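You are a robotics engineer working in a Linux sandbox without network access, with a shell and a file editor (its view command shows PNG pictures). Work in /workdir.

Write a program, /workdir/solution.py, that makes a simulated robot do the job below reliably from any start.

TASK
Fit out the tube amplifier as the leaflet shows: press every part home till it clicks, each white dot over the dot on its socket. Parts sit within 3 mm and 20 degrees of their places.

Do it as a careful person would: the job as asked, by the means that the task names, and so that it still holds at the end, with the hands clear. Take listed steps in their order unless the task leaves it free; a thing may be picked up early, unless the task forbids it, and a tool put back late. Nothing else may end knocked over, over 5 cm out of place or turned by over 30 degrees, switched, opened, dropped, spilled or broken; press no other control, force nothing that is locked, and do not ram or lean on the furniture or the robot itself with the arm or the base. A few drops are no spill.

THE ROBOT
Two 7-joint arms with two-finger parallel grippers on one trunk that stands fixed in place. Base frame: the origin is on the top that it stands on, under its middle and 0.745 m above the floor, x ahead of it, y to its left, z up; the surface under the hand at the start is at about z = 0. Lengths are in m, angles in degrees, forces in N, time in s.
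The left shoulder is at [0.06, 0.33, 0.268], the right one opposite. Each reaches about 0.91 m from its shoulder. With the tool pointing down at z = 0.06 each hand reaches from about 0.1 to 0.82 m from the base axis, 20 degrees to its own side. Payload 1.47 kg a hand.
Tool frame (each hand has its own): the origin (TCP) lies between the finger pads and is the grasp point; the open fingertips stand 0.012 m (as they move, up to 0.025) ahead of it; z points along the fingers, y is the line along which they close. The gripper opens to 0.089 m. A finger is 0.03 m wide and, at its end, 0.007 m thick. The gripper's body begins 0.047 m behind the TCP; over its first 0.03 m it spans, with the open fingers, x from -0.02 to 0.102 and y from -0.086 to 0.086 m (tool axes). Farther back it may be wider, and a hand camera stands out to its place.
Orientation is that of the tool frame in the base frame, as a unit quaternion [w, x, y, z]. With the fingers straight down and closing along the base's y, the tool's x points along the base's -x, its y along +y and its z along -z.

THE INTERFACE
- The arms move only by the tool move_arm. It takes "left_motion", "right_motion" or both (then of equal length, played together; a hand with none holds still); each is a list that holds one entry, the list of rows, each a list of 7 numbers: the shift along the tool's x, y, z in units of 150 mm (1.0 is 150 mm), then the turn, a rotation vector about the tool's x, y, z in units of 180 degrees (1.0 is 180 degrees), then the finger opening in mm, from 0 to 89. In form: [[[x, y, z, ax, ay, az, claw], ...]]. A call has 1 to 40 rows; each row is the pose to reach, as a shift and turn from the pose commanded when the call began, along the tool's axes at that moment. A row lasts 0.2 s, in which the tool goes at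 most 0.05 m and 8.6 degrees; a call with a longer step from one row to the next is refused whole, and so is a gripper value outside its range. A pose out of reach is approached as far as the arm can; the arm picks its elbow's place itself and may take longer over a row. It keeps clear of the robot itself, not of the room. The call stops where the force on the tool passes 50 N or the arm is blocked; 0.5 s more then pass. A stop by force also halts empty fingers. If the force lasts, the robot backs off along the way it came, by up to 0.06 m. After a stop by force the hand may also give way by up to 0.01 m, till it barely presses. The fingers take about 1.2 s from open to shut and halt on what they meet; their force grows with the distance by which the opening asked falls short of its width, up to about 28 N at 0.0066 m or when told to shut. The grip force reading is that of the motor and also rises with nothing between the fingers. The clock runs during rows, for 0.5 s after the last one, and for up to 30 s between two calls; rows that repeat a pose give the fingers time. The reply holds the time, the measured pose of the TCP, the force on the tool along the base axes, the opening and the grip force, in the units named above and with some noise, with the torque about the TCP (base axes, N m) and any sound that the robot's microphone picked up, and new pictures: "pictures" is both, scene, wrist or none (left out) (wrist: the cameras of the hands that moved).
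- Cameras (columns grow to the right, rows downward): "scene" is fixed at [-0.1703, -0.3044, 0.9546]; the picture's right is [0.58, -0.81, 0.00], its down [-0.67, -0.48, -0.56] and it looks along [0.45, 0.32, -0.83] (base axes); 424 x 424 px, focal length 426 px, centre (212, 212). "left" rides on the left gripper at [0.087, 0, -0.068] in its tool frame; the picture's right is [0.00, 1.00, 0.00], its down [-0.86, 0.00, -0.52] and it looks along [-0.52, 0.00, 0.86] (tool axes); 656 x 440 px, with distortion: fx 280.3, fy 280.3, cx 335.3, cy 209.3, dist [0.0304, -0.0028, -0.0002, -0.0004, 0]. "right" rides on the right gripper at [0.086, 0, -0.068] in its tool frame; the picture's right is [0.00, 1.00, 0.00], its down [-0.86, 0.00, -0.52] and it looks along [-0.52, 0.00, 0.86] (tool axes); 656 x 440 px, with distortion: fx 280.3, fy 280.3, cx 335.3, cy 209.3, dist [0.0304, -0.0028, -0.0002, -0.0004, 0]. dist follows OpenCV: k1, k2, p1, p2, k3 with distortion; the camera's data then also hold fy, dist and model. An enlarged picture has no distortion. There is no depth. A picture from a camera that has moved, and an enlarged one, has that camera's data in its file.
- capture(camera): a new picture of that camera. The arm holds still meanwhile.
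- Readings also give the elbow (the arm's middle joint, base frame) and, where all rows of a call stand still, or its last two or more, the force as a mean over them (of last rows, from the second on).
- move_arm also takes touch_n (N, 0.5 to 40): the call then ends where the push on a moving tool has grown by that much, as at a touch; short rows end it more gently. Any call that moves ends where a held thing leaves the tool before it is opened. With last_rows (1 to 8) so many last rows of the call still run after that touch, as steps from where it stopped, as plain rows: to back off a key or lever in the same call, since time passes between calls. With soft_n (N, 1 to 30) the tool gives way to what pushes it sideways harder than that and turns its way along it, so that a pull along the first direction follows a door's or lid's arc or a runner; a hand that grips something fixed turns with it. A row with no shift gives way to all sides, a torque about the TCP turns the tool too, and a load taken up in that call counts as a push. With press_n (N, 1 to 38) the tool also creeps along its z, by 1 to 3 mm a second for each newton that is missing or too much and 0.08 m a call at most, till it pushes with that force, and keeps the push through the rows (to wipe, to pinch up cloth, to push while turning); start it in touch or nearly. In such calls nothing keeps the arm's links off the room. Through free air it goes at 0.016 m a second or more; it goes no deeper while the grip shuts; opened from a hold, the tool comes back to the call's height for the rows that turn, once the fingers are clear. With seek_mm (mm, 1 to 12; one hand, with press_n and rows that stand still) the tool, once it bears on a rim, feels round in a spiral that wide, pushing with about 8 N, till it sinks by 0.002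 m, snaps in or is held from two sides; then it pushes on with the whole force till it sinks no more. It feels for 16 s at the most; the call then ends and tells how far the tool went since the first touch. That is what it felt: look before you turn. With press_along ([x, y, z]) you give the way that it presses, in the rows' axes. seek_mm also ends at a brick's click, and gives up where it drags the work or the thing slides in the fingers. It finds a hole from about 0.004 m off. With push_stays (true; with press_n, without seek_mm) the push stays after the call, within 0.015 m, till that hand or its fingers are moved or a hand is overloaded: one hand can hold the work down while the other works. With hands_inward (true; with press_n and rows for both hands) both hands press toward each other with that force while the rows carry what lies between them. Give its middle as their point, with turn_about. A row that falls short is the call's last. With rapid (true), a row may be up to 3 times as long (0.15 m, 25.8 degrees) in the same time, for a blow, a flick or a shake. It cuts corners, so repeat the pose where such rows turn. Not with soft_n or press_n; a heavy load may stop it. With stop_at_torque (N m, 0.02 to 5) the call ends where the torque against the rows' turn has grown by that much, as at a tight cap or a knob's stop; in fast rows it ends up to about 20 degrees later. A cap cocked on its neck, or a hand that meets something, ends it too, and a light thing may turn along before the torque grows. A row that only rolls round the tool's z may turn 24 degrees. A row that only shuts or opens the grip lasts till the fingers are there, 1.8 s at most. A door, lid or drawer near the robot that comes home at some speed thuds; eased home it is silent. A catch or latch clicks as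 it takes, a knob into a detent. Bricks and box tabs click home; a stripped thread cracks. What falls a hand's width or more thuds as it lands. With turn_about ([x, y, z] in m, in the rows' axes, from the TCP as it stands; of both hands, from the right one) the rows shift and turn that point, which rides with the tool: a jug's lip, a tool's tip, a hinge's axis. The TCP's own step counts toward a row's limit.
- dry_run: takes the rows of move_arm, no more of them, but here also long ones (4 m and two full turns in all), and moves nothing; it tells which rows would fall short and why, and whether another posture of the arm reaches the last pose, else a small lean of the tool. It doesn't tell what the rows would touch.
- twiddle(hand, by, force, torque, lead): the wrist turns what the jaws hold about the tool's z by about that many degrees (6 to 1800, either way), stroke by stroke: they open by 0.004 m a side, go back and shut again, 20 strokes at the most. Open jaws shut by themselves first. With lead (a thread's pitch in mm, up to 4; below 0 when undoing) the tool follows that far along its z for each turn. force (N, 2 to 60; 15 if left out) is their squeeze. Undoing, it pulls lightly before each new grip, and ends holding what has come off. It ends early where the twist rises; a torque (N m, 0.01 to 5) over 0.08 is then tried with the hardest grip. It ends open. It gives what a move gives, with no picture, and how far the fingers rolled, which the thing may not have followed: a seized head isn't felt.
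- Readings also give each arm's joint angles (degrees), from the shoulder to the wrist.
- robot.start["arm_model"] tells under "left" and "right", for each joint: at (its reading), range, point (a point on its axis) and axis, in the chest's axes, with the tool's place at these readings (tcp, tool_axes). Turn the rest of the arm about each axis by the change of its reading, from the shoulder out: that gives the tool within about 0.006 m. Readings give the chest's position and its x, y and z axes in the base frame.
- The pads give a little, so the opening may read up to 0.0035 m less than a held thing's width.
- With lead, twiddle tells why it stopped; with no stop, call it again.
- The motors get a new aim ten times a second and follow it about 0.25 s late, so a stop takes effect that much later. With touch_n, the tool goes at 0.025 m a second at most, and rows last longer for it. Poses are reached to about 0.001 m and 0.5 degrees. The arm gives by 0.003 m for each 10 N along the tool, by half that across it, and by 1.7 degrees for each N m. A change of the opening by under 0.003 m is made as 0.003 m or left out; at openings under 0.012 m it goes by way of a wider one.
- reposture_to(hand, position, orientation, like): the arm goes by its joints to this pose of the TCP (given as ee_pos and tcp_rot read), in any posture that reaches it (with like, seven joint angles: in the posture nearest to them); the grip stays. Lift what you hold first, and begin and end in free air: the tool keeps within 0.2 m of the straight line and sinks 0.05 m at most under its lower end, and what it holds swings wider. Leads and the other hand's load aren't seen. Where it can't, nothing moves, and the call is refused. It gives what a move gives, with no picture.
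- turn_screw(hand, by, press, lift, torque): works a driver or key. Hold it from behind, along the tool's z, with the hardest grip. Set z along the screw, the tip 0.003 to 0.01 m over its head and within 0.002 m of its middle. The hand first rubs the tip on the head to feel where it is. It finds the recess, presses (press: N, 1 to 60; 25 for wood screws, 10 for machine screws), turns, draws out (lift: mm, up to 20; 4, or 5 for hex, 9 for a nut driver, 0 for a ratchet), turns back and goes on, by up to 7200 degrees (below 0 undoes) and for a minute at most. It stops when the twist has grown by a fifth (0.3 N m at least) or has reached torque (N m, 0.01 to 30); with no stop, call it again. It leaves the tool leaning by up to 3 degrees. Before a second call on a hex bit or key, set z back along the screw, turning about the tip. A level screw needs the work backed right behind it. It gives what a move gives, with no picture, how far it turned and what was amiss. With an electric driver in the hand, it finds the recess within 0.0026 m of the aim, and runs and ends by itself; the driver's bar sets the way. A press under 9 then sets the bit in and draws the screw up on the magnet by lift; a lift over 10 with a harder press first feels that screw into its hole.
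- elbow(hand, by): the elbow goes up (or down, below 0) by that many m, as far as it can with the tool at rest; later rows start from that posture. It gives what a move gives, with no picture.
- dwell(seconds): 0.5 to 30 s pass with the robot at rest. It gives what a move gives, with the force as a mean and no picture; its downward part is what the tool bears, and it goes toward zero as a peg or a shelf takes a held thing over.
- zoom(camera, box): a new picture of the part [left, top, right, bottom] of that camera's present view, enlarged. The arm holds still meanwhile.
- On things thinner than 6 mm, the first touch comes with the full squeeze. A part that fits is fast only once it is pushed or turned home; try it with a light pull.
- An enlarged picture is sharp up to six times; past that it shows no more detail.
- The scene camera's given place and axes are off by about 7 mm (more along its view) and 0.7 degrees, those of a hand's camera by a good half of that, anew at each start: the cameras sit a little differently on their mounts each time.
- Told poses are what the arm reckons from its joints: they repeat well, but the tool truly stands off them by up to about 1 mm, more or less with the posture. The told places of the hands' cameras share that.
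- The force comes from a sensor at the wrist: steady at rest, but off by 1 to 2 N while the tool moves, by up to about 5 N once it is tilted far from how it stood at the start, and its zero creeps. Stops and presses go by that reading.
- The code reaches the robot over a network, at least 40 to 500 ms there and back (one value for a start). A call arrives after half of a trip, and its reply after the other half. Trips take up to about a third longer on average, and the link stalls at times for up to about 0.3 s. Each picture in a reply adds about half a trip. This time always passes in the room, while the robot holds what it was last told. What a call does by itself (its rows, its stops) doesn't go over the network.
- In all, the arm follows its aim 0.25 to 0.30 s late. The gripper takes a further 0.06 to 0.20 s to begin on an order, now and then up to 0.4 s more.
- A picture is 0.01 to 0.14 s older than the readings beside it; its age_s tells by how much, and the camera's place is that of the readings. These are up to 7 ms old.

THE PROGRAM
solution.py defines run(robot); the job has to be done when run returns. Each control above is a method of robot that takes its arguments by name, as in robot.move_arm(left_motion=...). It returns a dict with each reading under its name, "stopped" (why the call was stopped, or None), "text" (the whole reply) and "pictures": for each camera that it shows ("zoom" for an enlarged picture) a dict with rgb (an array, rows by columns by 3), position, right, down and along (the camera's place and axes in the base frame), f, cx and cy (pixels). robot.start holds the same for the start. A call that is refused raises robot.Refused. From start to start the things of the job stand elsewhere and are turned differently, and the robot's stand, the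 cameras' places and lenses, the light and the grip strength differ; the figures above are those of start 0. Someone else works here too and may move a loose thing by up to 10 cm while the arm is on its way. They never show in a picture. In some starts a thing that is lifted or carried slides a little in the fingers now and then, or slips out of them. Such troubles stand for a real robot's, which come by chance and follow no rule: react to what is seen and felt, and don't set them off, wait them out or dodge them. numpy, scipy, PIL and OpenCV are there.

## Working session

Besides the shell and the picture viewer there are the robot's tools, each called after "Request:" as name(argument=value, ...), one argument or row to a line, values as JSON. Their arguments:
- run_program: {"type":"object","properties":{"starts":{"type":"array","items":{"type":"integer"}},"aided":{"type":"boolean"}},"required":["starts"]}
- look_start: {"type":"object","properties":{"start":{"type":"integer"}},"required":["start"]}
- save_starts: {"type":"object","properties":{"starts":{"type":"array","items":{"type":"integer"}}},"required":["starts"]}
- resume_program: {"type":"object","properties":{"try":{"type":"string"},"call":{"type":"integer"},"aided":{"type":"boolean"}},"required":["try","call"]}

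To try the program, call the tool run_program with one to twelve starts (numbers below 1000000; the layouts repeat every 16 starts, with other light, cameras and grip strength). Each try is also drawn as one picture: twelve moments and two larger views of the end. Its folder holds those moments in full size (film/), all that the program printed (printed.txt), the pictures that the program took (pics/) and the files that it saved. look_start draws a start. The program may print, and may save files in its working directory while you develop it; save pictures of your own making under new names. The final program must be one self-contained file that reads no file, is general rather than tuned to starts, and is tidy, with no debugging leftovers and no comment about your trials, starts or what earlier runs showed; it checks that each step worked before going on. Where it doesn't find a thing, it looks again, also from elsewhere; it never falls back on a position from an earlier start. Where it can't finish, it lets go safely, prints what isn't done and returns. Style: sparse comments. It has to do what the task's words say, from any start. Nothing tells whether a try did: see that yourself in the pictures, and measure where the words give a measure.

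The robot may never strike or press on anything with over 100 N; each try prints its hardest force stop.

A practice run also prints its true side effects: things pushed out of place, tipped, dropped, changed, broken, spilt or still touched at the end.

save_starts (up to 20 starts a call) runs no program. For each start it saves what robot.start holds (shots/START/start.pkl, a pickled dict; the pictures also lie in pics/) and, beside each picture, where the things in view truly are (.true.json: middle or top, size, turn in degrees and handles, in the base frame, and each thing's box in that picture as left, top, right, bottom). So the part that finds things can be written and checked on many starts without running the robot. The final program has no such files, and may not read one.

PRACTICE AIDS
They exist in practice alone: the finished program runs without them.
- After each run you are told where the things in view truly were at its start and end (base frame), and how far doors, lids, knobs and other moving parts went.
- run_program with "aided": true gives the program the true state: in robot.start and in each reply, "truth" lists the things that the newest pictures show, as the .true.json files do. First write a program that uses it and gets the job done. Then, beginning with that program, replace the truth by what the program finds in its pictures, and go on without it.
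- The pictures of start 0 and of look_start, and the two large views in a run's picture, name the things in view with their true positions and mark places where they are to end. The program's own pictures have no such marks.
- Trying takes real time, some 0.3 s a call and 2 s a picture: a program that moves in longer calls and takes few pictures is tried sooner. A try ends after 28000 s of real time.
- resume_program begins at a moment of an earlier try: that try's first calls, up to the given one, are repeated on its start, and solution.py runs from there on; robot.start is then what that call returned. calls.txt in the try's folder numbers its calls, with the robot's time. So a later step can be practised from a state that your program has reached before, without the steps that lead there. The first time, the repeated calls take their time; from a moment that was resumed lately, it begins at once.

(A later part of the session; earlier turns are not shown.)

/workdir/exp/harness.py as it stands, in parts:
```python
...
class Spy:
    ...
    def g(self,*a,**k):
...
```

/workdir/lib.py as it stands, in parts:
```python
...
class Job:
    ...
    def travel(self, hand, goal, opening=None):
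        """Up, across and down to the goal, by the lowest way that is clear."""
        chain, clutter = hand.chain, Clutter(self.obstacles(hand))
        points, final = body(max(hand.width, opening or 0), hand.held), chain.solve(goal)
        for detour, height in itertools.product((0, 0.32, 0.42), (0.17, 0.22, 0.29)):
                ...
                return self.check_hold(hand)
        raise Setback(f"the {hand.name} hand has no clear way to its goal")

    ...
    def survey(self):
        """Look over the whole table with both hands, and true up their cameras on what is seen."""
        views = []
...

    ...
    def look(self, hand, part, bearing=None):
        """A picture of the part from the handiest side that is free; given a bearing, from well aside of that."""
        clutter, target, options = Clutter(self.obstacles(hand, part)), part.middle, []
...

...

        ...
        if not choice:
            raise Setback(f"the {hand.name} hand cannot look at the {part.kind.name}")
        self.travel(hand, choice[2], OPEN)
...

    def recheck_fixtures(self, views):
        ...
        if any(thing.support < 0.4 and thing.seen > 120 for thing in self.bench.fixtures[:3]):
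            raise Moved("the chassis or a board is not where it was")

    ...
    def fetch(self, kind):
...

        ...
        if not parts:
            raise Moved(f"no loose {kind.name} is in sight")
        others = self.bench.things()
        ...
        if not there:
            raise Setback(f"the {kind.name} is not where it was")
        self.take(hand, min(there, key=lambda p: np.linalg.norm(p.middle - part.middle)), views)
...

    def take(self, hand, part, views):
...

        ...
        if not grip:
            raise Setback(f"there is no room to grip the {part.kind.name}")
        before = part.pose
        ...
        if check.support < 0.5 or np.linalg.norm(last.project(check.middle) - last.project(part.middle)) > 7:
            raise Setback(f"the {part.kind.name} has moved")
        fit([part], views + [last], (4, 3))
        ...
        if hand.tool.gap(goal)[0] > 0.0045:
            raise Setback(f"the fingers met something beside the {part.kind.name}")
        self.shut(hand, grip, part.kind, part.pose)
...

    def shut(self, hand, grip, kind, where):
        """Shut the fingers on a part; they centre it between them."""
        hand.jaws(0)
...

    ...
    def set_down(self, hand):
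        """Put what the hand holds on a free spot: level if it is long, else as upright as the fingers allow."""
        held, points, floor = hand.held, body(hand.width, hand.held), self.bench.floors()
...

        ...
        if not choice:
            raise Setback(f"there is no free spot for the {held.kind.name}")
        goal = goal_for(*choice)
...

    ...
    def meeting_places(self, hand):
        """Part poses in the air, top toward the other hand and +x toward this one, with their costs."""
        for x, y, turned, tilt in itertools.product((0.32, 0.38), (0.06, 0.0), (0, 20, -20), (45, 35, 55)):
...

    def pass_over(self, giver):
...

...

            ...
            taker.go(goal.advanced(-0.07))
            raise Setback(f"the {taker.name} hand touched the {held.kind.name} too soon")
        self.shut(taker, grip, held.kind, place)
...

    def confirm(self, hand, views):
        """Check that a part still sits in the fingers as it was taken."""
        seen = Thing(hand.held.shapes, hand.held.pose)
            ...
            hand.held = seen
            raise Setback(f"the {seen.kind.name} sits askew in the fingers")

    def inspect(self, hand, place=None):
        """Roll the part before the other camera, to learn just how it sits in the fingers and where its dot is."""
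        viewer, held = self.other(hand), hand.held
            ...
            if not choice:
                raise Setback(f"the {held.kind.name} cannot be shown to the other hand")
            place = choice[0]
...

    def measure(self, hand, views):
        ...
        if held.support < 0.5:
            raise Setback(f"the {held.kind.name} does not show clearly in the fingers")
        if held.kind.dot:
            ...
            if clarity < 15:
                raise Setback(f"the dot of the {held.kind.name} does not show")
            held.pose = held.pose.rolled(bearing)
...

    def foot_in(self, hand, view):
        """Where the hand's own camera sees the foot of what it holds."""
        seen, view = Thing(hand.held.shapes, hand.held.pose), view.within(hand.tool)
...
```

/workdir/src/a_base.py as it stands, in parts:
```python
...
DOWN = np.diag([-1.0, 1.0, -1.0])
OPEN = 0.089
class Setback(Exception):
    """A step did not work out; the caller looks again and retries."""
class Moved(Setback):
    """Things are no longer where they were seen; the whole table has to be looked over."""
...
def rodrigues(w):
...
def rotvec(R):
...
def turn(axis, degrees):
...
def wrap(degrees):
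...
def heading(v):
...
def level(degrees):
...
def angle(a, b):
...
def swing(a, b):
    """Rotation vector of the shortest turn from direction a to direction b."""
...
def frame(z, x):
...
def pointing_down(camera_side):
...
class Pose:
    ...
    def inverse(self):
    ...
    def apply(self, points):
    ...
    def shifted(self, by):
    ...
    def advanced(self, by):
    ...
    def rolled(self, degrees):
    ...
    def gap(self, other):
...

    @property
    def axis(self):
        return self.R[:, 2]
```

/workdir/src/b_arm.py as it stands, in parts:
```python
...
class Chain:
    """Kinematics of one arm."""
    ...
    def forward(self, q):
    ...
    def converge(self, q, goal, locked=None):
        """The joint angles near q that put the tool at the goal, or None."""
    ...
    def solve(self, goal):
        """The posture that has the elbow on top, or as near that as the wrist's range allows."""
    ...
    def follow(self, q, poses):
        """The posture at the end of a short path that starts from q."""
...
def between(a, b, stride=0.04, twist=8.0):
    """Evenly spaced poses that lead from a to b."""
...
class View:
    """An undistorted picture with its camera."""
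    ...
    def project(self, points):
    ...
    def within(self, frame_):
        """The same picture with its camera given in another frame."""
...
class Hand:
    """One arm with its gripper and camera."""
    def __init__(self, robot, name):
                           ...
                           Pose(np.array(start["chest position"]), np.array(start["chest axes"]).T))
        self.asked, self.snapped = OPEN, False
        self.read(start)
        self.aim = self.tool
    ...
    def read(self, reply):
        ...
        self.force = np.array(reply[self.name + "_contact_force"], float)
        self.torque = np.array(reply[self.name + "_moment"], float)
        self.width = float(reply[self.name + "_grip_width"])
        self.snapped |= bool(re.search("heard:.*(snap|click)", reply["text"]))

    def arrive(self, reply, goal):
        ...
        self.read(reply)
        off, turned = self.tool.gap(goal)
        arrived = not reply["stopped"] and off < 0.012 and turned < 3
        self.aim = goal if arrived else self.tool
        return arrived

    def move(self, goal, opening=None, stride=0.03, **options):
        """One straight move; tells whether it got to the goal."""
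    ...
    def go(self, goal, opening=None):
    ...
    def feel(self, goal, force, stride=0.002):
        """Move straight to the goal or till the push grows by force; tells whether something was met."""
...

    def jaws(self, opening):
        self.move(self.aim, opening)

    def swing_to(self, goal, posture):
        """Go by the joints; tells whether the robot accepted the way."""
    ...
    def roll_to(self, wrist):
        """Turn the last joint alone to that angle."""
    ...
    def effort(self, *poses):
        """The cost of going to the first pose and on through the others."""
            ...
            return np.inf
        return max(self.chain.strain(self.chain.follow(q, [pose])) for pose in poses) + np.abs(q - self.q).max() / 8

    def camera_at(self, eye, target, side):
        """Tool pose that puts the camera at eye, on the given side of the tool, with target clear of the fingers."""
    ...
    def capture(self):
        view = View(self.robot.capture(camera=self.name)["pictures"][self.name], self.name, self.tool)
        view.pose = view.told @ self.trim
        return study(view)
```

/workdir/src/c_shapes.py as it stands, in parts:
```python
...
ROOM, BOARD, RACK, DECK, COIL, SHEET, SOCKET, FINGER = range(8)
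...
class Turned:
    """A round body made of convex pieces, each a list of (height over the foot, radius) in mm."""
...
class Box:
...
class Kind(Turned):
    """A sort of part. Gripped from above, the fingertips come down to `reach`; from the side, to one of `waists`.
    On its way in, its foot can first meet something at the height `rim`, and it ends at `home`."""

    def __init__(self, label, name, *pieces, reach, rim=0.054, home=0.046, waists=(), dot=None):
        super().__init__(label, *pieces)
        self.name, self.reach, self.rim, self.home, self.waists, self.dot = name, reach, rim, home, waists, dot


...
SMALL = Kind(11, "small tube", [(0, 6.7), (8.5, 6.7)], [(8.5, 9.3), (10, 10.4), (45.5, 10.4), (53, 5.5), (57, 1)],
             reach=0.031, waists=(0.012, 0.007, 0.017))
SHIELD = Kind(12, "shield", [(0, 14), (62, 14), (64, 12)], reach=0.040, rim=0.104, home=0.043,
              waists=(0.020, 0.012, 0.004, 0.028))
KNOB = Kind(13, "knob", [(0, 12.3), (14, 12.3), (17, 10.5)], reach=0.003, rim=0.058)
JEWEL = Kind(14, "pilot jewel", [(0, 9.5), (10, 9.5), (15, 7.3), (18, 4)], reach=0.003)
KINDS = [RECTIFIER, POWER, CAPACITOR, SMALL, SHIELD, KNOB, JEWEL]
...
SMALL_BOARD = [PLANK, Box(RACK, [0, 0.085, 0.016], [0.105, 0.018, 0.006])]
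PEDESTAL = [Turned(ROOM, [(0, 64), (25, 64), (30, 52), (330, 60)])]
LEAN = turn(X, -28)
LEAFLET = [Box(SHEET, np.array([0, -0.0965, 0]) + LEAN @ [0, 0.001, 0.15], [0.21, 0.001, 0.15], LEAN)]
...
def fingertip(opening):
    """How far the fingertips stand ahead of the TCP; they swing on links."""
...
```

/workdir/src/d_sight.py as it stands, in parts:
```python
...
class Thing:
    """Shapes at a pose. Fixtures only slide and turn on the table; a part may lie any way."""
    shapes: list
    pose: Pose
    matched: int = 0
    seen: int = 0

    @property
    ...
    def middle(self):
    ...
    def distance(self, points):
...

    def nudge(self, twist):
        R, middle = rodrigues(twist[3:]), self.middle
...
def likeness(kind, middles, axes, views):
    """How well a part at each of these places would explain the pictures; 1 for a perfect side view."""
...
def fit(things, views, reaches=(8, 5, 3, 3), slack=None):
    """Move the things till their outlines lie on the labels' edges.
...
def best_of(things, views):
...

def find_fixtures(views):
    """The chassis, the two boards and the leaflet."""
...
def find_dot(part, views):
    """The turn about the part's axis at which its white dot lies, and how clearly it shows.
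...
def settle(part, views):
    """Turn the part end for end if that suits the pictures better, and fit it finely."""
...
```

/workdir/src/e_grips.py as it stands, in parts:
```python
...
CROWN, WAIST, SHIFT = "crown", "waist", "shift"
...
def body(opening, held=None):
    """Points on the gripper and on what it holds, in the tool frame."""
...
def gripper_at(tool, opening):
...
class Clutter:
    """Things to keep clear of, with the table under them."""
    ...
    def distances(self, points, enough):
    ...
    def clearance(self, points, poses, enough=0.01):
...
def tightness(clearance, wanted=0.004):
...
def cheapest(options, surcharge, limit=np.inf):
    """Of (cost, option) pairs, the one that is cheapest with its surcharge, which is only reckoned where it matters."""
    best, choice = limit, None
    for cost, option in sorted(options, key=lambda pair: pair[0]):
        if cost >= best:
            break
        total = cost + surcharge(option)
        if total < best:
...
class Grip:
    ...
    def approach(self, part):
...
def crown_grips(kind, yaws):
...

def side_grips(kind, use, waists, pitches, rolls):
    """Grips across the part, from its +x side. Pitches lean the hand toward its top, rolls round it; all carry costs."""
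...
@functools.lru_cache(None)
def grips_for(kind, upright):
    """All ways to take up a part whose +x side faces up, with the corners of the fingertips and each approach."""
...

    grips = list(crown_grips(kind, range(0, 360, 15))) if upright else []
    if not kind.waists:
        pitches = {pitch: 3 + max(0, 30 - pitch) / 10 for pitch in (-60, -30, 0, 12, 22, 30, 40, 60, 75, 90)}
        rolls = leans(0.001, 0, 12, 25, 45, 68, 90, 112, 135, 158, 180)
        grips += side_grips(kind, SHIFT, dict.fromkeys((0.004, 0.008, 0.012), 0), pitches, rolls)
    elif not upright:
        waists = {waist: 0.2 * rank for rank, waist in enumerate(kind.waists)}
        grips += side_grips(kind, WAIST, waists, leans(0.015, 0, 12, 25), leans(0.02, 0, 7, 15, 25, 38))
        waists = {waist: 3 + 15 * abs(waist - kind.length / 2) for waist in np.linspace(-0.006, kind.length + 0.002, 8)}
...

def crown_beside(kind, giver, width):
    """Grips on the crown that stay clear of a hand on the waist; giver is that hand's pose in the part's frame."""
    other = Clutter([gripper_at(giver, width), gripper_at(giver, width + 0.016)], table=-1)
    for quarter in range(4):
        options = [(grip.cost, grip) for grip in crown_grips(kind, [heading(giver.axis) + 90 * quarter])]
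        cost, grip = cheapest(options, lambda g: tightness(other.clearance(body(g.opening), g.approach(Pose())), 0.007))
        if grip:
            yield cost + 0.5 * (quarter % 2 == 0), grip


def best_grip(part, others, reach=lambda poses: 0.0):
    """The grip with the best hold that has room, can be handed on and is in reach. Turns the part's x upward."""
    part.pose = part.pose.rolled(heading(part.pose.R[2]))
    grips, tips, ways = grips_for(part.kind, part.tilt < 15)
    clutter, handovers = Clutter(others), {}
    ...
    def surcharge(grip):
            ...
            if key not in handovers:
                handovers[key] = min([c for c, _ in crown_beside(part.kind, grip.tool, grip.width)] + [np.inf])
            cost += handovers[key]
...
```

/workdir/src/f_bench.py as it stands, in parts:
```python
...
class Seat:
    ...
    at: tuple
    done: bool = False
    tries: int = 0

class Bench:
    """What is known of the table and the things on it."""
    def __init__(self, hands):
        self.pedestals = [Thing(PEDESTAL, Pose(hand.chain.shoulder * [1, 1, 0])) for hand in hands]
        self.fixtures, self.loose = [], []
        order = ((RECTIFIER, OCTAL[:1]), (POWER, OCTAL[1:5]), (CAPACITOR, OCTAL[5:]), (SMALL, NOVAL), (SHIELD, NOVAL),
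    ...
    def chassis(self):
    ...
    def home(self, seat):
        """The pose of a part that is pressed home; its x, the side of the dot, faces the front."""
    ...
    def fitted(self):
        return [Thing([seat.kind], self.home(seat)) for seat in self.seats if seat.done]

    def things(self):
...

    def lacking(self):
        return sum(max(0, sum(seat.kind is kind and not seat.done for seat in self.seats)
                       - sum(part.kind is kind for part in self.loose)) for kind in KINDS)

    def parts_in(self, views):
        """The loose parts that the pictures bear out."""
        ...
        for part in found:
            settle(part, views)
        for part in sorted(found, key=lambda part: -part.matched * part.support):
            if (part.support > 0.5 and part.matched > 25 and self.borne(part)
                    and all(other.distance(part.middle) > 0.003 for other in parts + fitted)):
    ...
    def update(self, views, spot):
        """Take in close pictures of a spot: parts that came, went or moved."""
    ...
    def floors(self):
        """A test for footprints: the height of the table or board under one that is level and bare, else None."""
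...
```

```bash
cd /workdir && cp -r src tmp/src_ctx6 && python3 - <<'E'
import re
def sub(path,old,new,count=1):
    s=open(path).read(); assert old in s,(path,old); open(path,'w').write(s.replace(old,new,count))
# ---- base
sub('src/a_base.py','''    @property
    def axis(self):
        return self.R[:, 2]
''','''    def kinship(self, poses, distance, degrees):
        """About how many of the poses are much like this one."""
        return sum(np.exp(-(off / distance) ** 2 - (turned / degrees) ** 2) for off, turned in map(self.gap, poses))

    @property
    def axis(self):
        return self.R[:, 2]
''')
# ---- hand
p='src/b_arm.py'
sub(p,'''        self.asked, self.snapped = OPEN, False
''','''        self.asked, self.snapped, self.balked = OPEN, False, []
''')
sub(p,'''        self.torque = np.array(reply[self.name + "_moment"], float)
''','')
sub(p,'''        self.snapped |= bool(re.search("heard:.*(snap|click)", reply["text"]))
''','''        self.listen(reply)

    def listen(self, reply):
        for sound in re.findall("snap|click|pop", " ".join(re.findall("heard:.*", reply["text"]))):
            self.snapped = sound != "pop"
''')
sub(p,'''        off, turned = self.tool.gap(goal)
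        arrived = not reply["stopped"] and off < 0.012 and turned < 3
        self.aim = goal if arrived else self.tool
        return arrived
''','''        (off, turned), load = self.tool.gap(goal), np.linalg.norm(self.force)
        arrived = not reply["stopped"] and off < 0.012 + 0.001 * load and turned < 3 + 0.1 * load
        self.aim = goal if arrived else self.tool
        if self.held and ("left the tool" in str(reply["stopped"]) or abs(self.width - self.grip.width) > 0.002):
            self.check_hold()
        return arrived

    def check_hold(self):
        held, self.held = self.held, None
        self.jaws(0)
        if self.width < 0.004:
            raise Moved(f"the {held.kind.name} slipped out of the fingers")
        self.held, self.grip.width = held, self.width
''')
sub(p,'''    def jaws(self, opening):
        self.move(self.aim, opening)
''','''    def bear(self, goal):
        """Creep down to the goal or till a snap, and give the push after each step.

        The arm yields sideways under load, so each step also steers it back over the goal."""
        rest, lead, push = self.force[2], np.zeros(3), 0.0
        for _ in range(40):
            miss = (goal.p - self.tool.p) * [1, 1, 0]
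            lead += 0.3 * miss * (push > 3)
            righted = rodrigues(0.7 * rotvec(goal.R @ self.tool.R.T)) @ self.aim.R
            moved = self.move(Pose(self.aim.p + 0.6 * miss + lead - Z * 0.002, righted))
            push = self.force[2] - rest
            yield push
            if self.snapped or not moved or self.tool.p[2] < goal.p[2]:
                return

    def jaws(self, opening):
        self.move(self.aim, opening)

    def let_go(self, play, away):
        self.held = None
        self.jaws(self.width + play)
        self.move(self.aim.shifted(away), stride=0.015)
''')
sub(p,'''        return max(self.chain.strain(self.chain.follow(q, [pose])) for pose in poses) + np.abs(q - self.q).max() / 8
''','''        return (max(self.chain.strain(self.chain.follow(q, [pose])) for pose in poses) + np.abs(q - self.q).max() / 8
                + 3 * max(pose.kinship(self.balked, 0.05, 15) for pose in poses))

    def stretch(self, point):
        """The cost of working at that point from above; 6 where the hand cannot."""
        way = (point - self.chain.shoulder)[:2]
        strain = self.chain.strain(self.chain.solve(Pose(point, pointing_down(heading(way)))))
        return min(6.0, strain + 2 * max(0, np.linalg.norm(way) - 0.45))
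''')
sub(p,'''        view = View(self.robot.capture(camera=self.name)["pictures"][self.name], self.name, self.tool)
''','''        reply = self.robot.capture(camera=self.name)
        self.listen(reply)
        view = View(reply["pictures"][self.name], self.name, self.tool)
''')
# ---- shapes
p='src/c_shapes.py'
sub(p,'''    On its way in, its foot can first meet something at the height `rim`, and it ends at `home`."""

    def __init__(self, label, name, *pieces, reach, rim=0.054, home=0.046, waists=(), dot=None):
        super().__init__(label, *pieces)
        self.name, self.reach, self.rim, self.home, self.waists, self.dot = name, reach, rim, home, waists, dot
''','''    Its foot starts down from the height `hover`, reaches its socket at `rim` and ends at `home`."""

    def __init__(self, label, name, *pieces, reach, hover=0.08, rim=0.0545, home=0.046, waists=(), dot=None):
        super().__init__(label, *pieces)
        self.name, self.reach, self.waists, self.dot = name, reach, waists, dot
        self.hover, self.rim, self.home = hover, rim, home
''')
sub(p,'reach=0.031, waists','reach=0.031, home=0.0485, waists')
sub(p,'reach=0.040, rim=0.104, home=0.043,','reach=0.040, hover=0.125, home=0.0455,')
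sub(p,'reach=0.003, rim=0.058)','reach=0.003, rim=0.0585, home=0.0485)')
sub(p,'(18, 4)], reach=0.003)','(18, 4)], reach=0.003, rim=0.057, home=0.0485)')
sub(p,'''PEDESTAL = [Turned(ROOM, [(0, 64), (25, 64), (30, 52), (330, 60)])]
''','''PEDESTAL = [Turned(ROOM, [(0, 66), (60, 66), (120, 76), (600, 76)])]
MAST = [Turned(ROOM, [(0, 45), (30, 45)]), Box(ROOM, [-0.054, 0, 0.08], [0.066, 0.03, 0.08]),
        Box(ROOM, [-0.058, 0, 0.35], [0.033, 0.025, 0.35])]
''')
# ---- sight
p='src/d_sight.py'
sub(p,'''    pose: Pose
    matched: int = 0
''','''    pose: Pose
    keyed: bool = False  # its x is known to point at its dot
    matched: int = 0
''')
sub(p,'''    def nudge(self, twist):''','''    def plumb(self):
        """A part that seems about upright is so, for it could not rest otherwise."""
        if self.tilt < (10 if self.kind.waists else 20):
            self.nudge(np.r_[0, 0, 0, swing(self.pose.axis, Z)])

    def nudge(self, twist):''')
sub(p,'''def find_fixtures(views):''','''def refind(held, views):
    """The part as it now sits in the fingers, between which it may have swung and slid."""
    slides = [np.array([x, 0, z]) for x, z in itertools.product(np.arange(-0.024, 0.025, 0.004), repeat=2)]
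    swung = [Pose(R=turn(Y, degrees)) @ held.pose for degrees in range(-60, 61, 6)]
    poses = [pose.shifted(slide) for pose in swung for slide in slides]
    feet, axes = np.array([(pose.p, pose.axis) for pose in poses]).swapaxes(0, 1)
    best = likeness(held.kind, feet + axes * held.kind.length / 2, axes, views).argmax()
    return best_of([replace(held), replace(held, pose=poses[best])], views)


def find_fixtures(views):''')
# ---- grips
p='src/e_grips.py'
sub(p,'''    """Of (cost, option) pairs, the one that is cheapest with its surcharge, which is only reckoned where it matters."""
    best, choice = limit, None
    for cost, option in sorted(options, key=lambda pair: pair[0]):
        if cost >= best:
            break
''','''    """Of (cost, option) pairs, the one that is cheapest with its surcharge, which is only reckoned where it matters."""
    best, choice = limit, None
    for rank, (cost, option) in enumerate(sorted(options, key=lambda pair: pair[0])):
        if cost >= best or (choice and rank > 1000):
            break
''')
sub(p,'def grips_for(kind, upright):','def grips_for(kind):')
sub(p,'grips = list(crown_grips(kind, range(0, 360, 15))) if upright else []','grips = list(crown_grips(kind, range(0, 360, 15)))')
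sub(p,'pitches = {pitch: 3 + max(0, 30 - pitch) / 10 for pitch in (-60, -30, 0, 12, 22, 30, 40, 60, 75, 90)}',
      'pitches = {pitch: 3 + np.clip(30 - pitch, 0, 30) / 10 for pitch in (-45, -25, 0, 12, 22, 30, 40, 60, 75, 90)}')
sub(p,'    elif not upright:\n','    else:\n')
sub(p,'''def crown_beside(kind, giver, width):
    """Grips on the crown that stay clear of a hand on the waist; giver is that hand's pose in the part's frame."""
    other = Clutter([gripper_at(giver, width), gripper_at(giver, width + 0.016)], table=-1)
    for quarter in range(4):
        options = [(grip.cost, grip) for grip in crown_grips(kind, [heading(giver.axis) + 90 * quarter])]
        cost, grip = cheapest(options, lambda g: tightness(other.clearance(body(g.opening), g.approach(Pose())), 0.007))
        if grip:
            yield cost + 0.5 * (quarter % 2 == 0), grip
''','''def grips_beside(kind, use, giver, width):
    """Grips that stay clear of the hand that holds the part; giver is that hand's pose in the part's frame."""
    other = Clutter([gripper_at(giver, width), gripper_at(giver, width + 0.016)], table=-1)
    for quarter in range(4):
        yaw = heading(giver.R[:, 1]) + 90 * quarter
        grips = crown_grips(kind, [yaw]) if use == CROWN else side_grips(kind, WAIST, ranked(kind.waists), {0: 0}, {yaw: 0})
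        cost, grip = cheapest([(g.cost, g) for g in grips],
                              lambda g: tightness(other.clearance(body(g.opening), g.approach(Pose())), 0.007))
        if grip:
            yield cost + 0.5 * (quarter % 2), grip
''')
sub(p,'''        waists = {waist: 0.2 * rank for rank, waist in enumerate(kind.waists)}
        grips += side_grips(kind, WAIST, waists, leans''','''        grips += side_grips(kind, WAIST, ranked(kind.waists), leans''')
sub(p,'''def side_grips(kind''','''def ranked(choices):
    return {choice: 0.2 * rank for rank, choice in enumerate(choices)}


def side_grips(kind''')
sub(p,'grips_for(part.kind, part.tilt < 15)','grips_for(part.kind)')
sub(p,'crown_beside(part.kind, grip.tool, grip.width)','grips_beside(part.kind, CROWN, grip.tool, grip.width)')
# ---- bench
p='src/f_bench.py'
sub(p,'''    done: bool = False
''','''    filled: bool = False
    clicked: bool = False
''')
sub(p,'''        self.pedestals = [Thing(PEDESTAL, Pose(hand.chain.shoulder * [1, 1, 0])) for hand in hands]
''','''        self.stand = [Thing(PEDESTAL, Pose(hand.chain.shoulder * [1, 1, 0])) for hand in hands] + [Thing(MAST, Pose())]
''')
s=open(p).read().replace('self.pedestals','self.stand').replace('seat.done','seat.filled')
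s=s.replace('''    def lacking(self):
        return sum(max(0, sum(seat.kind is kind and not seat.filled for seat in self.seats)
                       - sum(part.kind is kind for part in self.loose)) for kind in KINDS)
''','''    def vacant(self, kind):
        """The empty seats for that kind; a shield's only once its tube is in."""
        waiting = [seat.at for seat in self.seats if kind is SHIELD and seat.kind is SMALL and not seat.filled]
        return [seat for seat in self.seats if seat.kind is kind and not seat.filled and seat.at not in waiting]
''').replace('''            settle(part, views)
''','''            settle(part, views)
            part.plumb()
''')
open(p,'w').write(s)
E
cat > src/g_job.py <<'E'


# ---------------------------------------------------------------- the job

class Job:
    def __init__(self, robot):
        self.robot = robot
        self.hands = [Hand(robot, name) for name in ("left", "right")]
        self.bench = Bench(self.hands)
        self.random = np.random.default_rng(0)
        self.misses, self.snags, self.surveys, self.stale = [], 0, 0, True

    def other(self, hand):
        return self.hands[hand.side > 0]

    def obstacles(self, hand, without=None):
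        other = self.other(hand)
        carried = [Thing(other.held.shapes, other.tool @ other.held.pose)] if other.held else []
        return [t for t in self.bench.things() if t is not without] + [gripper_at(other.tool, other.width)] + carried

    # ---- getting about

    def travel(self, hand, goal, opening=None):
        """Up, across and down to the goal, by the lowest way that is clear."""
        chain, clutter = hand.chain, Clutter(self.obstacles(hand))
        points, final = body(max(hand.width, opening or 0), hand.held), chain.solve(goal)
        hand.balked.append(goal)
        for detour, height in itertools.product((0, 0.32, 0.42), (0.18, 0.23, 0.29)):
            up, over = (pose.shifted(Z * max(0, height - pose.apply(points)[:, 2].min())) for pose in (hand.aim, goal))
            postures = [chain.follow(q, [pose]) for q, pose in ((hand.q, up), (final, over))]
            if chain.strain(postures[1]) == np.inf or postures[0] is None:
                continue
            stops = [over]
            if detour:
                halfway = chain.forward(np.mean(postures, 0))[0]
                stops.insert(0, Pose(np.array([detour, (up.p + over.p)[1] / 2, max(up.p[2], over.p[2])]), halfway.R))
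                postures.insert(1, chain.converge(np.mean(postures, 0), stops[0]))
                if chain.strain(postures[1]) == np.inf:
                    continue
            way = [chain.forward(q)[0] for a, b in zip(postures, postures[1:]) for q in np.linspace(a, b, 20)]
            room = clutter.clearance(points, [up, over], 0.03)
            if (clutter.clearance(points, way, 0.03) < room - 0.3 * abs(room) - 0.001
                    or clutter.clearance(body(opening or hand.width, hand.held), between(over, goal, 0.015)) < 0):
                continue
            if up.gap(hand.aim)[0] > 0.003:
                hand.go(up)
            if all(hand.swing_to(stop, posture) for stop, posture in zip(stops, postures[1:])):
                if opening not in (None, hand.asked):
                    hand.jaws(opening)
                if over.gap(goal)[0] > 0:
                    hand.go(goal)
                hand.balked.pop()
                return
        raise Setback(f"the {hand.name} hand has no clear way to its goal")

    def park(self, hand, work=None):
        """Put the hand aside. Its shoulder bulges on the right, and is turned away from work close to it."""
        foot, way = hand.chain.shoulder * [1, 1, 0], 40 * hand.side
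        if work is not None and np.linalg.norm((work - foot)[:2]) < 0.27 and abs(heading(work - foot) + 90 - way) < 60:
            way = heading(work - foot) + 42
        spot = foot + 0.36 * level(way) + Z * 0.33
        if np.linalg.norm(hand.tool.p - spot) > 0.01:
            self.travel(hand, min((Pose(spot, pointing_down(way + yaw)) for yaw in range(-135, 136, 45)), key=hand.effort))

    def back_off(self):
        for hand in self.hands:
            if hand.tool.p[2] < 0.17:
                hand.feel(hand.aim.advanced(-0.03), 15, 0.005)

    # ---- looking

    def survey(self):
        """Look over the whole table with both hands, and true up their cameras on what is seen."""
        views, height = [], (0.35, 0.31, 0.39)[self.surveys % 3]
        self.surveys += 1
        for hand in sorted(self.hands, key=lambda hand: hand.tool.p[1] * hand.side):
            self.park(self.other(hand))
            for x, y, side in ((0.30, 0.64, 60), (0.50, 0.58, 20), (0.50, 0.36, 0), (0.44, 0.14, 0), (0.36, -0.04, -45),
                               (0.25, 0.0, -90), (0.25, 0.18, -80), (0.28, 0.38, -30), (0.22, 0.54, 60)):
                eye = np.array([x, y * hand.side, height]) + self.random.uniform(-0.015, 0.015, 3)
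                with contextlib.suppress(Setback):
                    self.travel(hand, hand.camera_at(eye, eye - Z, side * hand.side), None if hand.held else OPEN)
                    views.append(hand.capture())
        self.bench.fixtures = find_fixtures(views)
        self.true_up(self.bench.fixtures, views, (16, 10, 6, 4))
        self.bench.loose = self.bench.parts_in(views)
        self.true_up(self.bench.fixtures + self.bench.loose, views, (5, 3, 3))
        for part in self.bench.loose:
            part.plumb()
        self.stale = False

    def true_up(self, things, views, reaches):
        trims = fit(things, views, reaches, slack=(0.006, 0.012))
        for hand in self.hands:
            hand.trim = hand.trim @ trims.get(hand.name, Pose())

    def look(self, hand, part, bearing=None):
        """A picture of the part from the handiest side that is free; given a bearing, from well aside of that."""
        clutter, target, options = Clutter(self.obstacles(hand, part)), part.middle, []
        for way, side in itertools.product(range(0, 360, 30), (0, 45, -45, 90, -90)):
            eye = target * [1, 1, 0] + 0.09 * level(way) + Z * max(0.255, target[2] + 0.21)
            cost = abs(side) / 150 + abs(abs(part.pose.axis @ level(way)) - 0.7) / 2
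            options.append((cost + (0 if bearing is None else abs(abs(wrap(way - bearing)) - 100) / 40),
                            (way, eye, hand.camera_at(eye, target, way + side))))

        def surcharge(option):
            _, eye, pose = option
            sights = np.linspace([target, *part.ends], eye, 30)[2:15]
            hidden = np.mean(clutter.distances(sights.reshape(-1, 3), 0.005).reshape(-1, 3).min(0) < 0.002)
            cost = 2 * hidden + tightness(clutter.clearance(body(OPEN), [pose], 0.04) - 0.015, 0.025)
            return cost + hand.effort(pose) if cost < np.inf else cost

        choice = cheapest(options, surcharge)[1]
        if not choice:
            raise Setback(f"the {hand.name} hand cannot look at the {part.kind.name}")
        self.travel(hand, choice[2], OPEN)
        return hand.capture(), choice[0]

    def recheck(self, fixtures, views):
        fit(fixtures, views, (9, 5, 3, 3))
        if any(thing.support < 0.4 and thing.seen > 120 for thing in fixtures):
            raise Moved("the chassis or a board is not where it was")

    # ---- taking up and laying down

    def seat_stretch(self, hand, seat):
        return hand.stretch(self.bench.home(seat).apply(Z * seat.kind.reach))

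    def fetch(self, kind):
        """Take up the handiest loose part of that kind, with the hand that suits both the part and its seat."""
        bench, options, self.snags = self.bench, [], 0
        serving = {hand: min(self.seat_stretch(hand, seat) for seat in bench.vacant(kind)) for hand in self.hands}
        for part in [part for part in bench.loose if part.kind is kind]:
            cost, grip = best_grip(part, [thing for thing in bench.things() if thing is not part])
            cost -= 3 * (bench.chassis.distance(part.middle - Z * 0.03) < 0 and part.middle[2] > 0.045)
            for hand in self.hands:
                presser = {CROWN: hand, WAIST: self.other(hand)}.get(grip and grip.use)
                missed = sum((2 + (who is hand)) * (np.linalg.norm(tool.p - part.middle) < 0.07) for who, tool in self.misses)
                options.append((cost + 1.5 * hand.stretch(part.middle + Z * 0.01) + serving.get(presser, 0) + missed / 2, hand, part))
        if not options:
            raise Moved(f"no loose {kind.name} is in sight")
        _, hand, part = min(options, key=lambda option: option[0])
        self.misses.append((hand, Pose(part.middle)))
        self.park(self.other(hand), part.middle)
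        first, bearing = self.look(hand, part)
        views = [first, self.look(hand, part, bearing)[0]]
        self.recheck(bench.fixtures[:3], views)
        bench.update(views, part.middle)
        there = [p for p in bench.loose if p.kind is kind and np.linalg.norm(p.middle - part.middle) < 0.04]
        if not there:
            raise Setback(f"the {kind.name} is not where it was")
        self.take(hand, min(there, key=lambda p: np.linalg.norm(p.middle - part.middle)), views)
        self.misses = [miss for miss in self.misses if np.linalg.norm(miss[1].p - part.middle) > 0.07]

    def take(self, hand, part, views):
        def reach(poses):
            return 3 * poses[0].kinship([tool for _, tool in self.misses], 0.008, 12) + hand.effort(poses[-1], poses[0])

        grip = best_grip(part, self.obstacles(hand, part), reach)[1]
        if not grip:
            raise Setback(f"there is no room to grip the {part.kind.name}")
        self.misses.append((hand, part.pose @ grip.tool))
        self.travel(hand, (part.pose @ grip.tool).advanced(-0.055), grip.opening)
        last, seen = hand.capture(), replace(part)
        fit([seen], [last], (8, 4))
        if seen.support < 0.5 or np.linalg.norm(last.project(seen.middle) - last.project(part.middle)) > 7:
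            raise Setback(f"the {part.kind.name} has moved")
        seen = replace(part)
        fit([seen], views + [last], (4, 3))
        part.pose = seen.pose if grip.use != CROWN and part.kind.waists else part.pose.shifted(seen.middle - part.middle)
        goal = part.pose @ grip.tool
        if not hand.feel(goal.advanced(-0.008), 5, 0.005) and hand.feel(goal, 4):
            hand.move(hand.aim.advanced(-0.001))
        if hand.tool.gap(goal)[0] > 0.0045:
            raise Setback(f"the fingers met something beside the {part.kind.name}")
        self.shut(hand, grip, part)
        self.bench.loose.remove(part)
        hand.feel(hand.aim.shifted(Z * 0.022), 15, 0.005)

    def shut(self, hand, grip, part):
        """Shut the fingers on a part; they centre it between them."""
        hand.jaws(0)
        if abs(hand.width + 0.0005 - grip.width) > 0.0045:
            hand.jaws(grip.opening)
            raise Setback(f"the fingers did not close on the {part.kind.name} as they should")
        held = hand.tool.inverse() @ part.pose
        if abs(held.axis[1]) < 0.5:
            held = Pose(held.p * [1, 0, 1], rodrigues(swing(held.axis, held.axis * [1, 0, 1])) @ held.R)
        hand.held, hand.grip, hand.sight = replace(part, pose=held), replace(grip, width=hand.width), None

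    def set_down(self, hand):
        """Put what the hand holds on a free spot: level if it is long, else as upright as the fingers allow."""
        held, points, floor = hand.held, body(hand.width, hand.held), self.bench.floors()
        wanted = 90 if held.kind.waists and angle(held.pose.axis, -Z) > 40 else 0
        lean = min((turn(Y, a) for a in range(-40, 41)),
                   key=lambda R: abs(angle(DOWN @ R @ held.pose.axis, Z) - wanted) + 0.1 * angle(R[2], Z))
        patch = np.array(list(itertools.product(np.linspace(-1, 1, 9), np.linspace(-1, 1, 7), [0])))
        patch *= [0.006 + held.kind.length / 2, 0.022 + held.kind.radius, 0] if wanted else [0.03, 0.03, 0]
        self.park(self.other(hand))
        clutter, options = Clutter(self.obstacles(hand)), []
        for yaw in range(0, 360, 45):
            R = pointing_down(yaw) @ lean
            offset = np.r_[(R @ held.middle)[:2], (points @ R[2]).min()]
            cost = hand.aim.gap(Pose(hand.aim.p, R))[1] / 600
            options += [(cost + 3 * np.hypot(x - 0.33, y - hand.aim.p[1] / 2), (np.array([x, y, 0]), R, offset))
                        for x in np.arange(0.22, 0.52, 0.02) for y in np.arange(-0.5, 0.6, 0.02)]

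        def goal_for(spot, R, offset):
            height = floor(spot + patch @ turn(Z, heading(R @ held.pose.axis) * bool(wanted)).T)
            return None if height is None else Pose(spot + Z * height - offset, R)

        def surcharge(option):
            goal = goal_for(*option)
            if not goal or clutter.clearance(body(hand.width + 0.016), [goal.shifted(Z * 0.008)]) < 0.005:
                return np.inf
            return hand.effort(goal) + self.other(hand).stretch(goal.p) / 3

        choice = cheapest(options, surcharge)[1]
        if not choice:
            raise Setback(f"there is no free spot for the {held.kind.name}")
        goal = goal_for(*choice)
        self.travel(hand, goal.shifted(Z * 0.025))
        if not hand.feel(goal.shifted(Z * 0.008), 4, 0.005):
            hand.feel(goal.shifted(-Z * 0.003), 2.5, 0.0015)
        self.bench.loose.append(Thing(held.shapes, hand.tool @ held.pose))
        hand.let_go(0.016, Z * 0.05)

    # ---- between the hands

    def meeting_places(self, hand):
        """Part poses in the air, top toward the other hand and +x toward this one, with their costs."""
        for x, y, turned, tilt in itertools.product((0.32, 0.38), (0.06, 0.0), (0, 20, -20), (45, 35, 55)):
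            toward = level(90 * hand.side + turned)
            cos, sin = level(tilt)[:2]
            yield (abs(turned) / 80 + abs(tilt - 45) / 50 + 2 * (x - 0.32) + 2 * (0.06 - y),
                   Pose(np.array([x, y * hand.side, 0.235]), frame(cos * Z - sin * toward, toward)))

    def pass_over(self, giver):
        """The other hand takes the part: by the crown if it is held by the waist, else by the waist."""
        taker, held, options = self.other(giver), giver.held, []
        giving, clutter = held.pose.inverse(), Clutter(self.bench.things())
        use, lower = (CROWN, giver) if giver.grip.use == WAIST else (WAIST, taker)
        for cost, grip in grips_beside(held.kind, use, giving, giver.width):
            if use == CROWN and held.keyed:
                cost += min(5, self.best_seat(taker, replace(held, pose=grip.tool.inverse()), grip.width)[0])
            bearing = heading(-(giving if use == CROWN else grip.tool).axis)
            options += [(cost + more, (grip, place, place.rolled(-bearing))) for more, place in self.meeting_places(lower)]

        def surcharge(option):
            grip, _, pose = option
            poses = pose @ giving, (pose @ grip.tool).advanced(-0.07), pose @ grip.tool
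            return (tightness(clutter.clearance(body(0.05), poses, 0.03) - 0.015, 0.015)
                    + giver.effort(poses[0]) + taker.effort(*poses[1:]))

        choice = cheapest(options, surcharge)[1]
        if not choice:
            return self.set_down(giver)
        grip, place, pose = choice
        goal = pose @ grip.tool
        self.park(taker)
        self.travel(giver, pose @ giving)
        self.travel(taker, goal.advanced(-0.07), grip.opening)
        self.confirm(giver, [hand.capture().within(giver.tool) for hand in self.hands])
        try:
            if not taker.move(goal.advanced(-0.04)) or taker.feel(goal, 6, 0.005):
                raise Setback(f"the {taker.name} hand touched the {held.kind.name} too soon")
            self.shut(taker, grip, replace(held, pose=pose))
        except Setback:
            taker.move(goal.advanced(-0.07))
            raise
        giver.let_go(0.02, 0.07 * (place.R[:, 0] if use == CROWN else place.axis))
        if use == CROWN:
            self.inspect(taker, place)

    def confirm(self, hand, views):
        """Check that a part still sits in the fingers as it was taken."""
        seen = refind(hand.held, views)
        settle(seen, views)
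        if seen.support > 0.5 and np.linalg.norm(seen.ends - hand.held.ends, axis=1).max() > 0.005:
            hand.held = seen
            raise Setback(f"the {seen.kind.name} sits askew in the fingers")

    def inspect(self, hand, place=None):
        """Roll the part before the other camera, to learn just how it sits in the fingers and where its dot is."""
        viewer, held = self.other(hand), hand.held
        watching = Pose(np.array([0.085, 0, 0.022]), frame(-X, -Z))
        if place is None:
            plain = Pose(Z * (held.kind.reach + 0.02), DOWN)
            options = [(cost, (place, place.rolled(roll) @ plain))
                       for cost, place in self.meeting_places(viewer) for roll in range(0, 360, 90)]
            choice = cheapest(options, lambda option: hand.effort(option[1]) + viewer.effort(option[0] @ watching))[1]
            if not choice:
                raise Setback(f"the {held.kind.name} cannot be shown to the other hand")
            place = choice[0]
            self.park(viewer)
            self.travel(hand, choice[1])
        self.travel(viewer, place @ watching, OPEN)
        wrist, views = np.degrees(hand.q[6]), []
        rolls = np.linspace(-145, 145, 6) if held.kind.dot else np.clip(wrist, -70, 70) + np.array([-80, 0, 80])
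        for roll in rolls[::1 if wrist < 0 else -1] + self.random.uniform(-15, 15):
            hand.roll_to(roll)
            views.append(viewer.capture().within(hand.tool))
        self.measure(hand, views)

    def measure(self, hand, views):
        held = refind(hand.held, views)
        fit([held], views, (5, 3, 3), slack=(0.002, 0.004))
        if held.support < 0.5:
            raise Setback(f"the {held.kind.name} does not show clearly in the fingers")
        hand.held = held
        if held.kind.dot:
            bearing, clarity = find_dot(held, views)
            if clarity < 15:
                raise Setback(f"the dot of the {held.kind.name} does not show")
            held.pose, held.keyed = held.pose.rolled(bearing), True
        hand.sight = self.foot_in(hand, hand.capture())

    def foot_in(self, hand, view):
        """Where the hand's own camera sees the foot of what it holds."""
        seen, view = replace(hand.held), view.within(hand.tool)
        fit([seen], [view], (8, 5, 3))
        return view.project(seen.pose.p)

    # ---- pressing home

    def best_seat(self, hand, held, width):
        """The cost, seat and turn at which the hand can best press home a part that it holds like that."""
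        bench, clutter = self.bench, Clutter(self.bench.things())
        if angle(held.pose.axis, -Z) > 12:
            return np.inf, None

        def surcharge(option):
            goal = bench.home(option[0]).rolled(option[1]) @ held.pose.inverse()
            way = [goal.shifted(Z * up) for up in (0.001, 0.012, 0.026, 0.044, 0.07)]
            cost = tightness(clutter.clearance(body(width + 0.008), way), 0.006)
            return cost + hand.effort(goal, way[-1], goal.shifted(-Z * 0.015)) if cost < np.inf else cost

        yaws = {yaw: abs(yaw) / 8 for yaw in (0, 4, -4, 8, -8)} if held.kind.dot else dict.fromkeys(range(0, 360, 15), 0)
        seats = {seat: seat.tries + 1.5 - self.seat_stretch(self.other(hand), seat) / 4 for seat in bench.vacant(held.kind)
                 if all(part.distance(bench.home(seat).apply(Z * 0.02)) > held.kind.radius for part in bench.loose)}
        return cheapest([(seats[seat] + yaws[yaw], (seat, yaw)) for seat in seats for yaw in yaws], surcharge)

    def press_home(self, hand):
        kind, bench = hand.held.kind, self.bench
        choice = self.best_seat(hand, hand.held, hand.width)[1]
        if not choice:
            in_reach = any(self.seat_stretch(hand, seat) < 3 for seat in bench.vacant(kind))
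            return self.pass_over(hand) if kind.waists and in_reach else self.set_down(hand)
        seat, yaw = choice
        seat.tries += 1
        from_home = Pose().rolled(yaw) @ hand.held.pose.inverse()
        self.park(self.other(hand), bench.home(seat).p)
        self.travel(hand, (bench.home(seat) @ from_home).shifted(Z * (kind.hover - kind.home)))
        view = hand.capture()
        self.recheck([bench.chassis], [view])
        sight, hand.sight = hand.sight, None
        if np.linalg.norm(self.foot_in(hand, view) - sight) > 3:
            raise Setback(f"the {kind.name} has slid in the fingers")
        goal = bench.home(seat) @ from_home
        self.push(hand, seat, goal)
        if not hand.snapped and not self.stands(hand, seat):
            raise Setback(f"the {kind.name} sits askew on its socket")
        grip, last = hand.grip, hand.aim
        hand.let_go(0.008, Z * (kind.length - kind.reach + 0.025))
        if not hand.snapped:
            self.thumb(hand, seat)
        if not hand.snapped and seat.tries < 4:
            self.draw_out(hand, seat, grip, goal)
        seat.filled, seat.clicked = True, hand.snapped

    def push(self, hand, seat, goal):
        """Feel for the mouth of the socket, and press the part in as hard as the grip allows."""
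        kind, hand.snapped = seat.kind, False
        ring = [(0.0015 if seat.tries % 2 else 0.0025) * level(way) for way in range(0, 360, 60)]
        for offset in [np.zeros(3)] + ring:
            aim, entered, touched = goal.shifted(offset), False, None
            if offset.any():
                hand.move(aim.shifted(Z * (hand.aim.p - aim.p)))
            if not hand.feel(aim.shifted(Z * (kind.rim - kind.home + 0.004)), 5, 0.004):
                for push in hand.bear(aim.shifted(-Z * 0.004)):
                    foot = kind.home + (hand.tool.p - aim.p)[2]
                    touched = foot if touched is None and push > 2.5 else touched
                    entered |= hand.snapped or foot < (kind.home + kind.rim) / 2 or foot < (touched or 0) - 0.0015
                    if push > (34 if entered else 11):
                        break
            hand.move(aim.shifted(Z * (hand.tool.p - aim.p + (0 if entered else 0.004))))
            if entered:
                return
        raise Setback(f"the {kind.name} does not go into its socket")

    def stands(self, hand, seat):
        """Whether the hand's camera shows the part upright in its socket."""
        part = Thing([seat.kind], self.bench.home(seat).shifted(Z * 0.002))
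        seen = replace(part)
        fit([seen], [hand.capture()], (6, 4, 3))
        return seen.support > 0.5 and np.linalg.norm(seen.ends - part.ends, axis=1).max() < 0.005

    def thumb(self, hand, seat):
        """Press on the top of a part that stands in its socket, with the shut fingertips."""
        top = Pose(self.bench.home(seat).apply(Z * (seat.kind.length + fingertip(0))), frame(-Z, hand.aim.R[:, 0]))
        hand.go(top.shifted(Z * 0.025))
        hand.jaws(0)
        hand.feel(top.shifted(Z * 0.008), 4, 0.004)
        for push in hand.bear(top.shifted(-Z * 0.005)):
            if push > 41:
                break
        sunk = hand.tool.p[2] < top.p[2] - 0.005
        hand.move(top.shifted(Z * 0.025), stride=0.015)
        if sunk and not hand.snapped:
            raise Moved(f"the {seat.kind.name} no longer stands in its socket")

    def draw_out(self, hand, seat, grip, goal):
        """Take hold again of a part that gave no click. If a light pull does not lift it, it is home after all."""
        hand.jaws(grip.width + 0.008)
        hand.feel(goal, 5, 0.004)
        self.shut(hand, grip, Thing([seat.kind], self.bench.home(seat)))
        if not hand.feel(hand.aim.shifted(Z * 0.008), 6, 0.001):
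            raise Setback(f"the {seat.kind.name} did not click")
        hand.let_go(0.008, Z * (seat.kind.length - seat.kind.reach + 0.025))
        hand.snapped = True

    # ---- the whole

    def step(self, kind):
        hand = next((hand for hand in self.hands if hand.held), None)
        if self.stale:
            self.survey()
        elif not hand:
            self.fetch(kind)
        elif hand.grip.use == SHIFT or hand.held.kind is not kind or self.snags > 5:
            self.set_down(hand)
        elif hand.grip.use == WAIST:
            self.pass_over(hand)
        elif hand.sight is None:
            self.inspect(hand)
        else:
            self.press_home(hand)

    def persist(self, step, finished):
        """Repeat a step till the work is finished, backing off after each setback; tells whether it was."""
        patience, troubled = 45, False
        while not finished() and patience > 0:
            patience -= 6 if self.stale else 1
            try:
                if troubled:
                    self.back_off()
                troubled = False
                step()
            except (Setback, self.robot.Refused) as setback:
                print(f"Setback: {setback}")
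                self.snags += 1
                self.stale |= isinstance(setback, Moved)
                troubled = True
        return finished()

    def fit_all(self, kind):
        while vacant := len(self.bench.vacant(kind)):
            for hand in self.hands:
                hand.balked.clear()
            if not self.persist(lambda: self.step(kind), lambda: len(self.bench.vacant(kind)) < vacant):
                return

    def clear_hands(self):
        self.stale = False
        for hand in self.hands:
            self.persist(lambda: self.set_down(hand), lambda: not hand.held)
        for hand in sorted(self.hands, key=lambda hand: hand.tool.p[2]):
            with contextlib.suppress(Setback):
                self.park(hand)


def run(robot):
    job = Job(robot)
    for kind in KINDS:
        job.fit_all(kind)
    job.clear_hands()
    undone = [seat.kind.name for seat in job.bench.seats if not seat.clicked]
    print("Not pressed home: " + ", ".join(undone) if undone else "Every part is pressed home.")
E
python3 build.py lib && python3 -c "import lib"; sleep 500; tail -1 tmp/net5.log
```

```text
44000 [0.4224 0.1003 0.0611 0.0632] 3525
```

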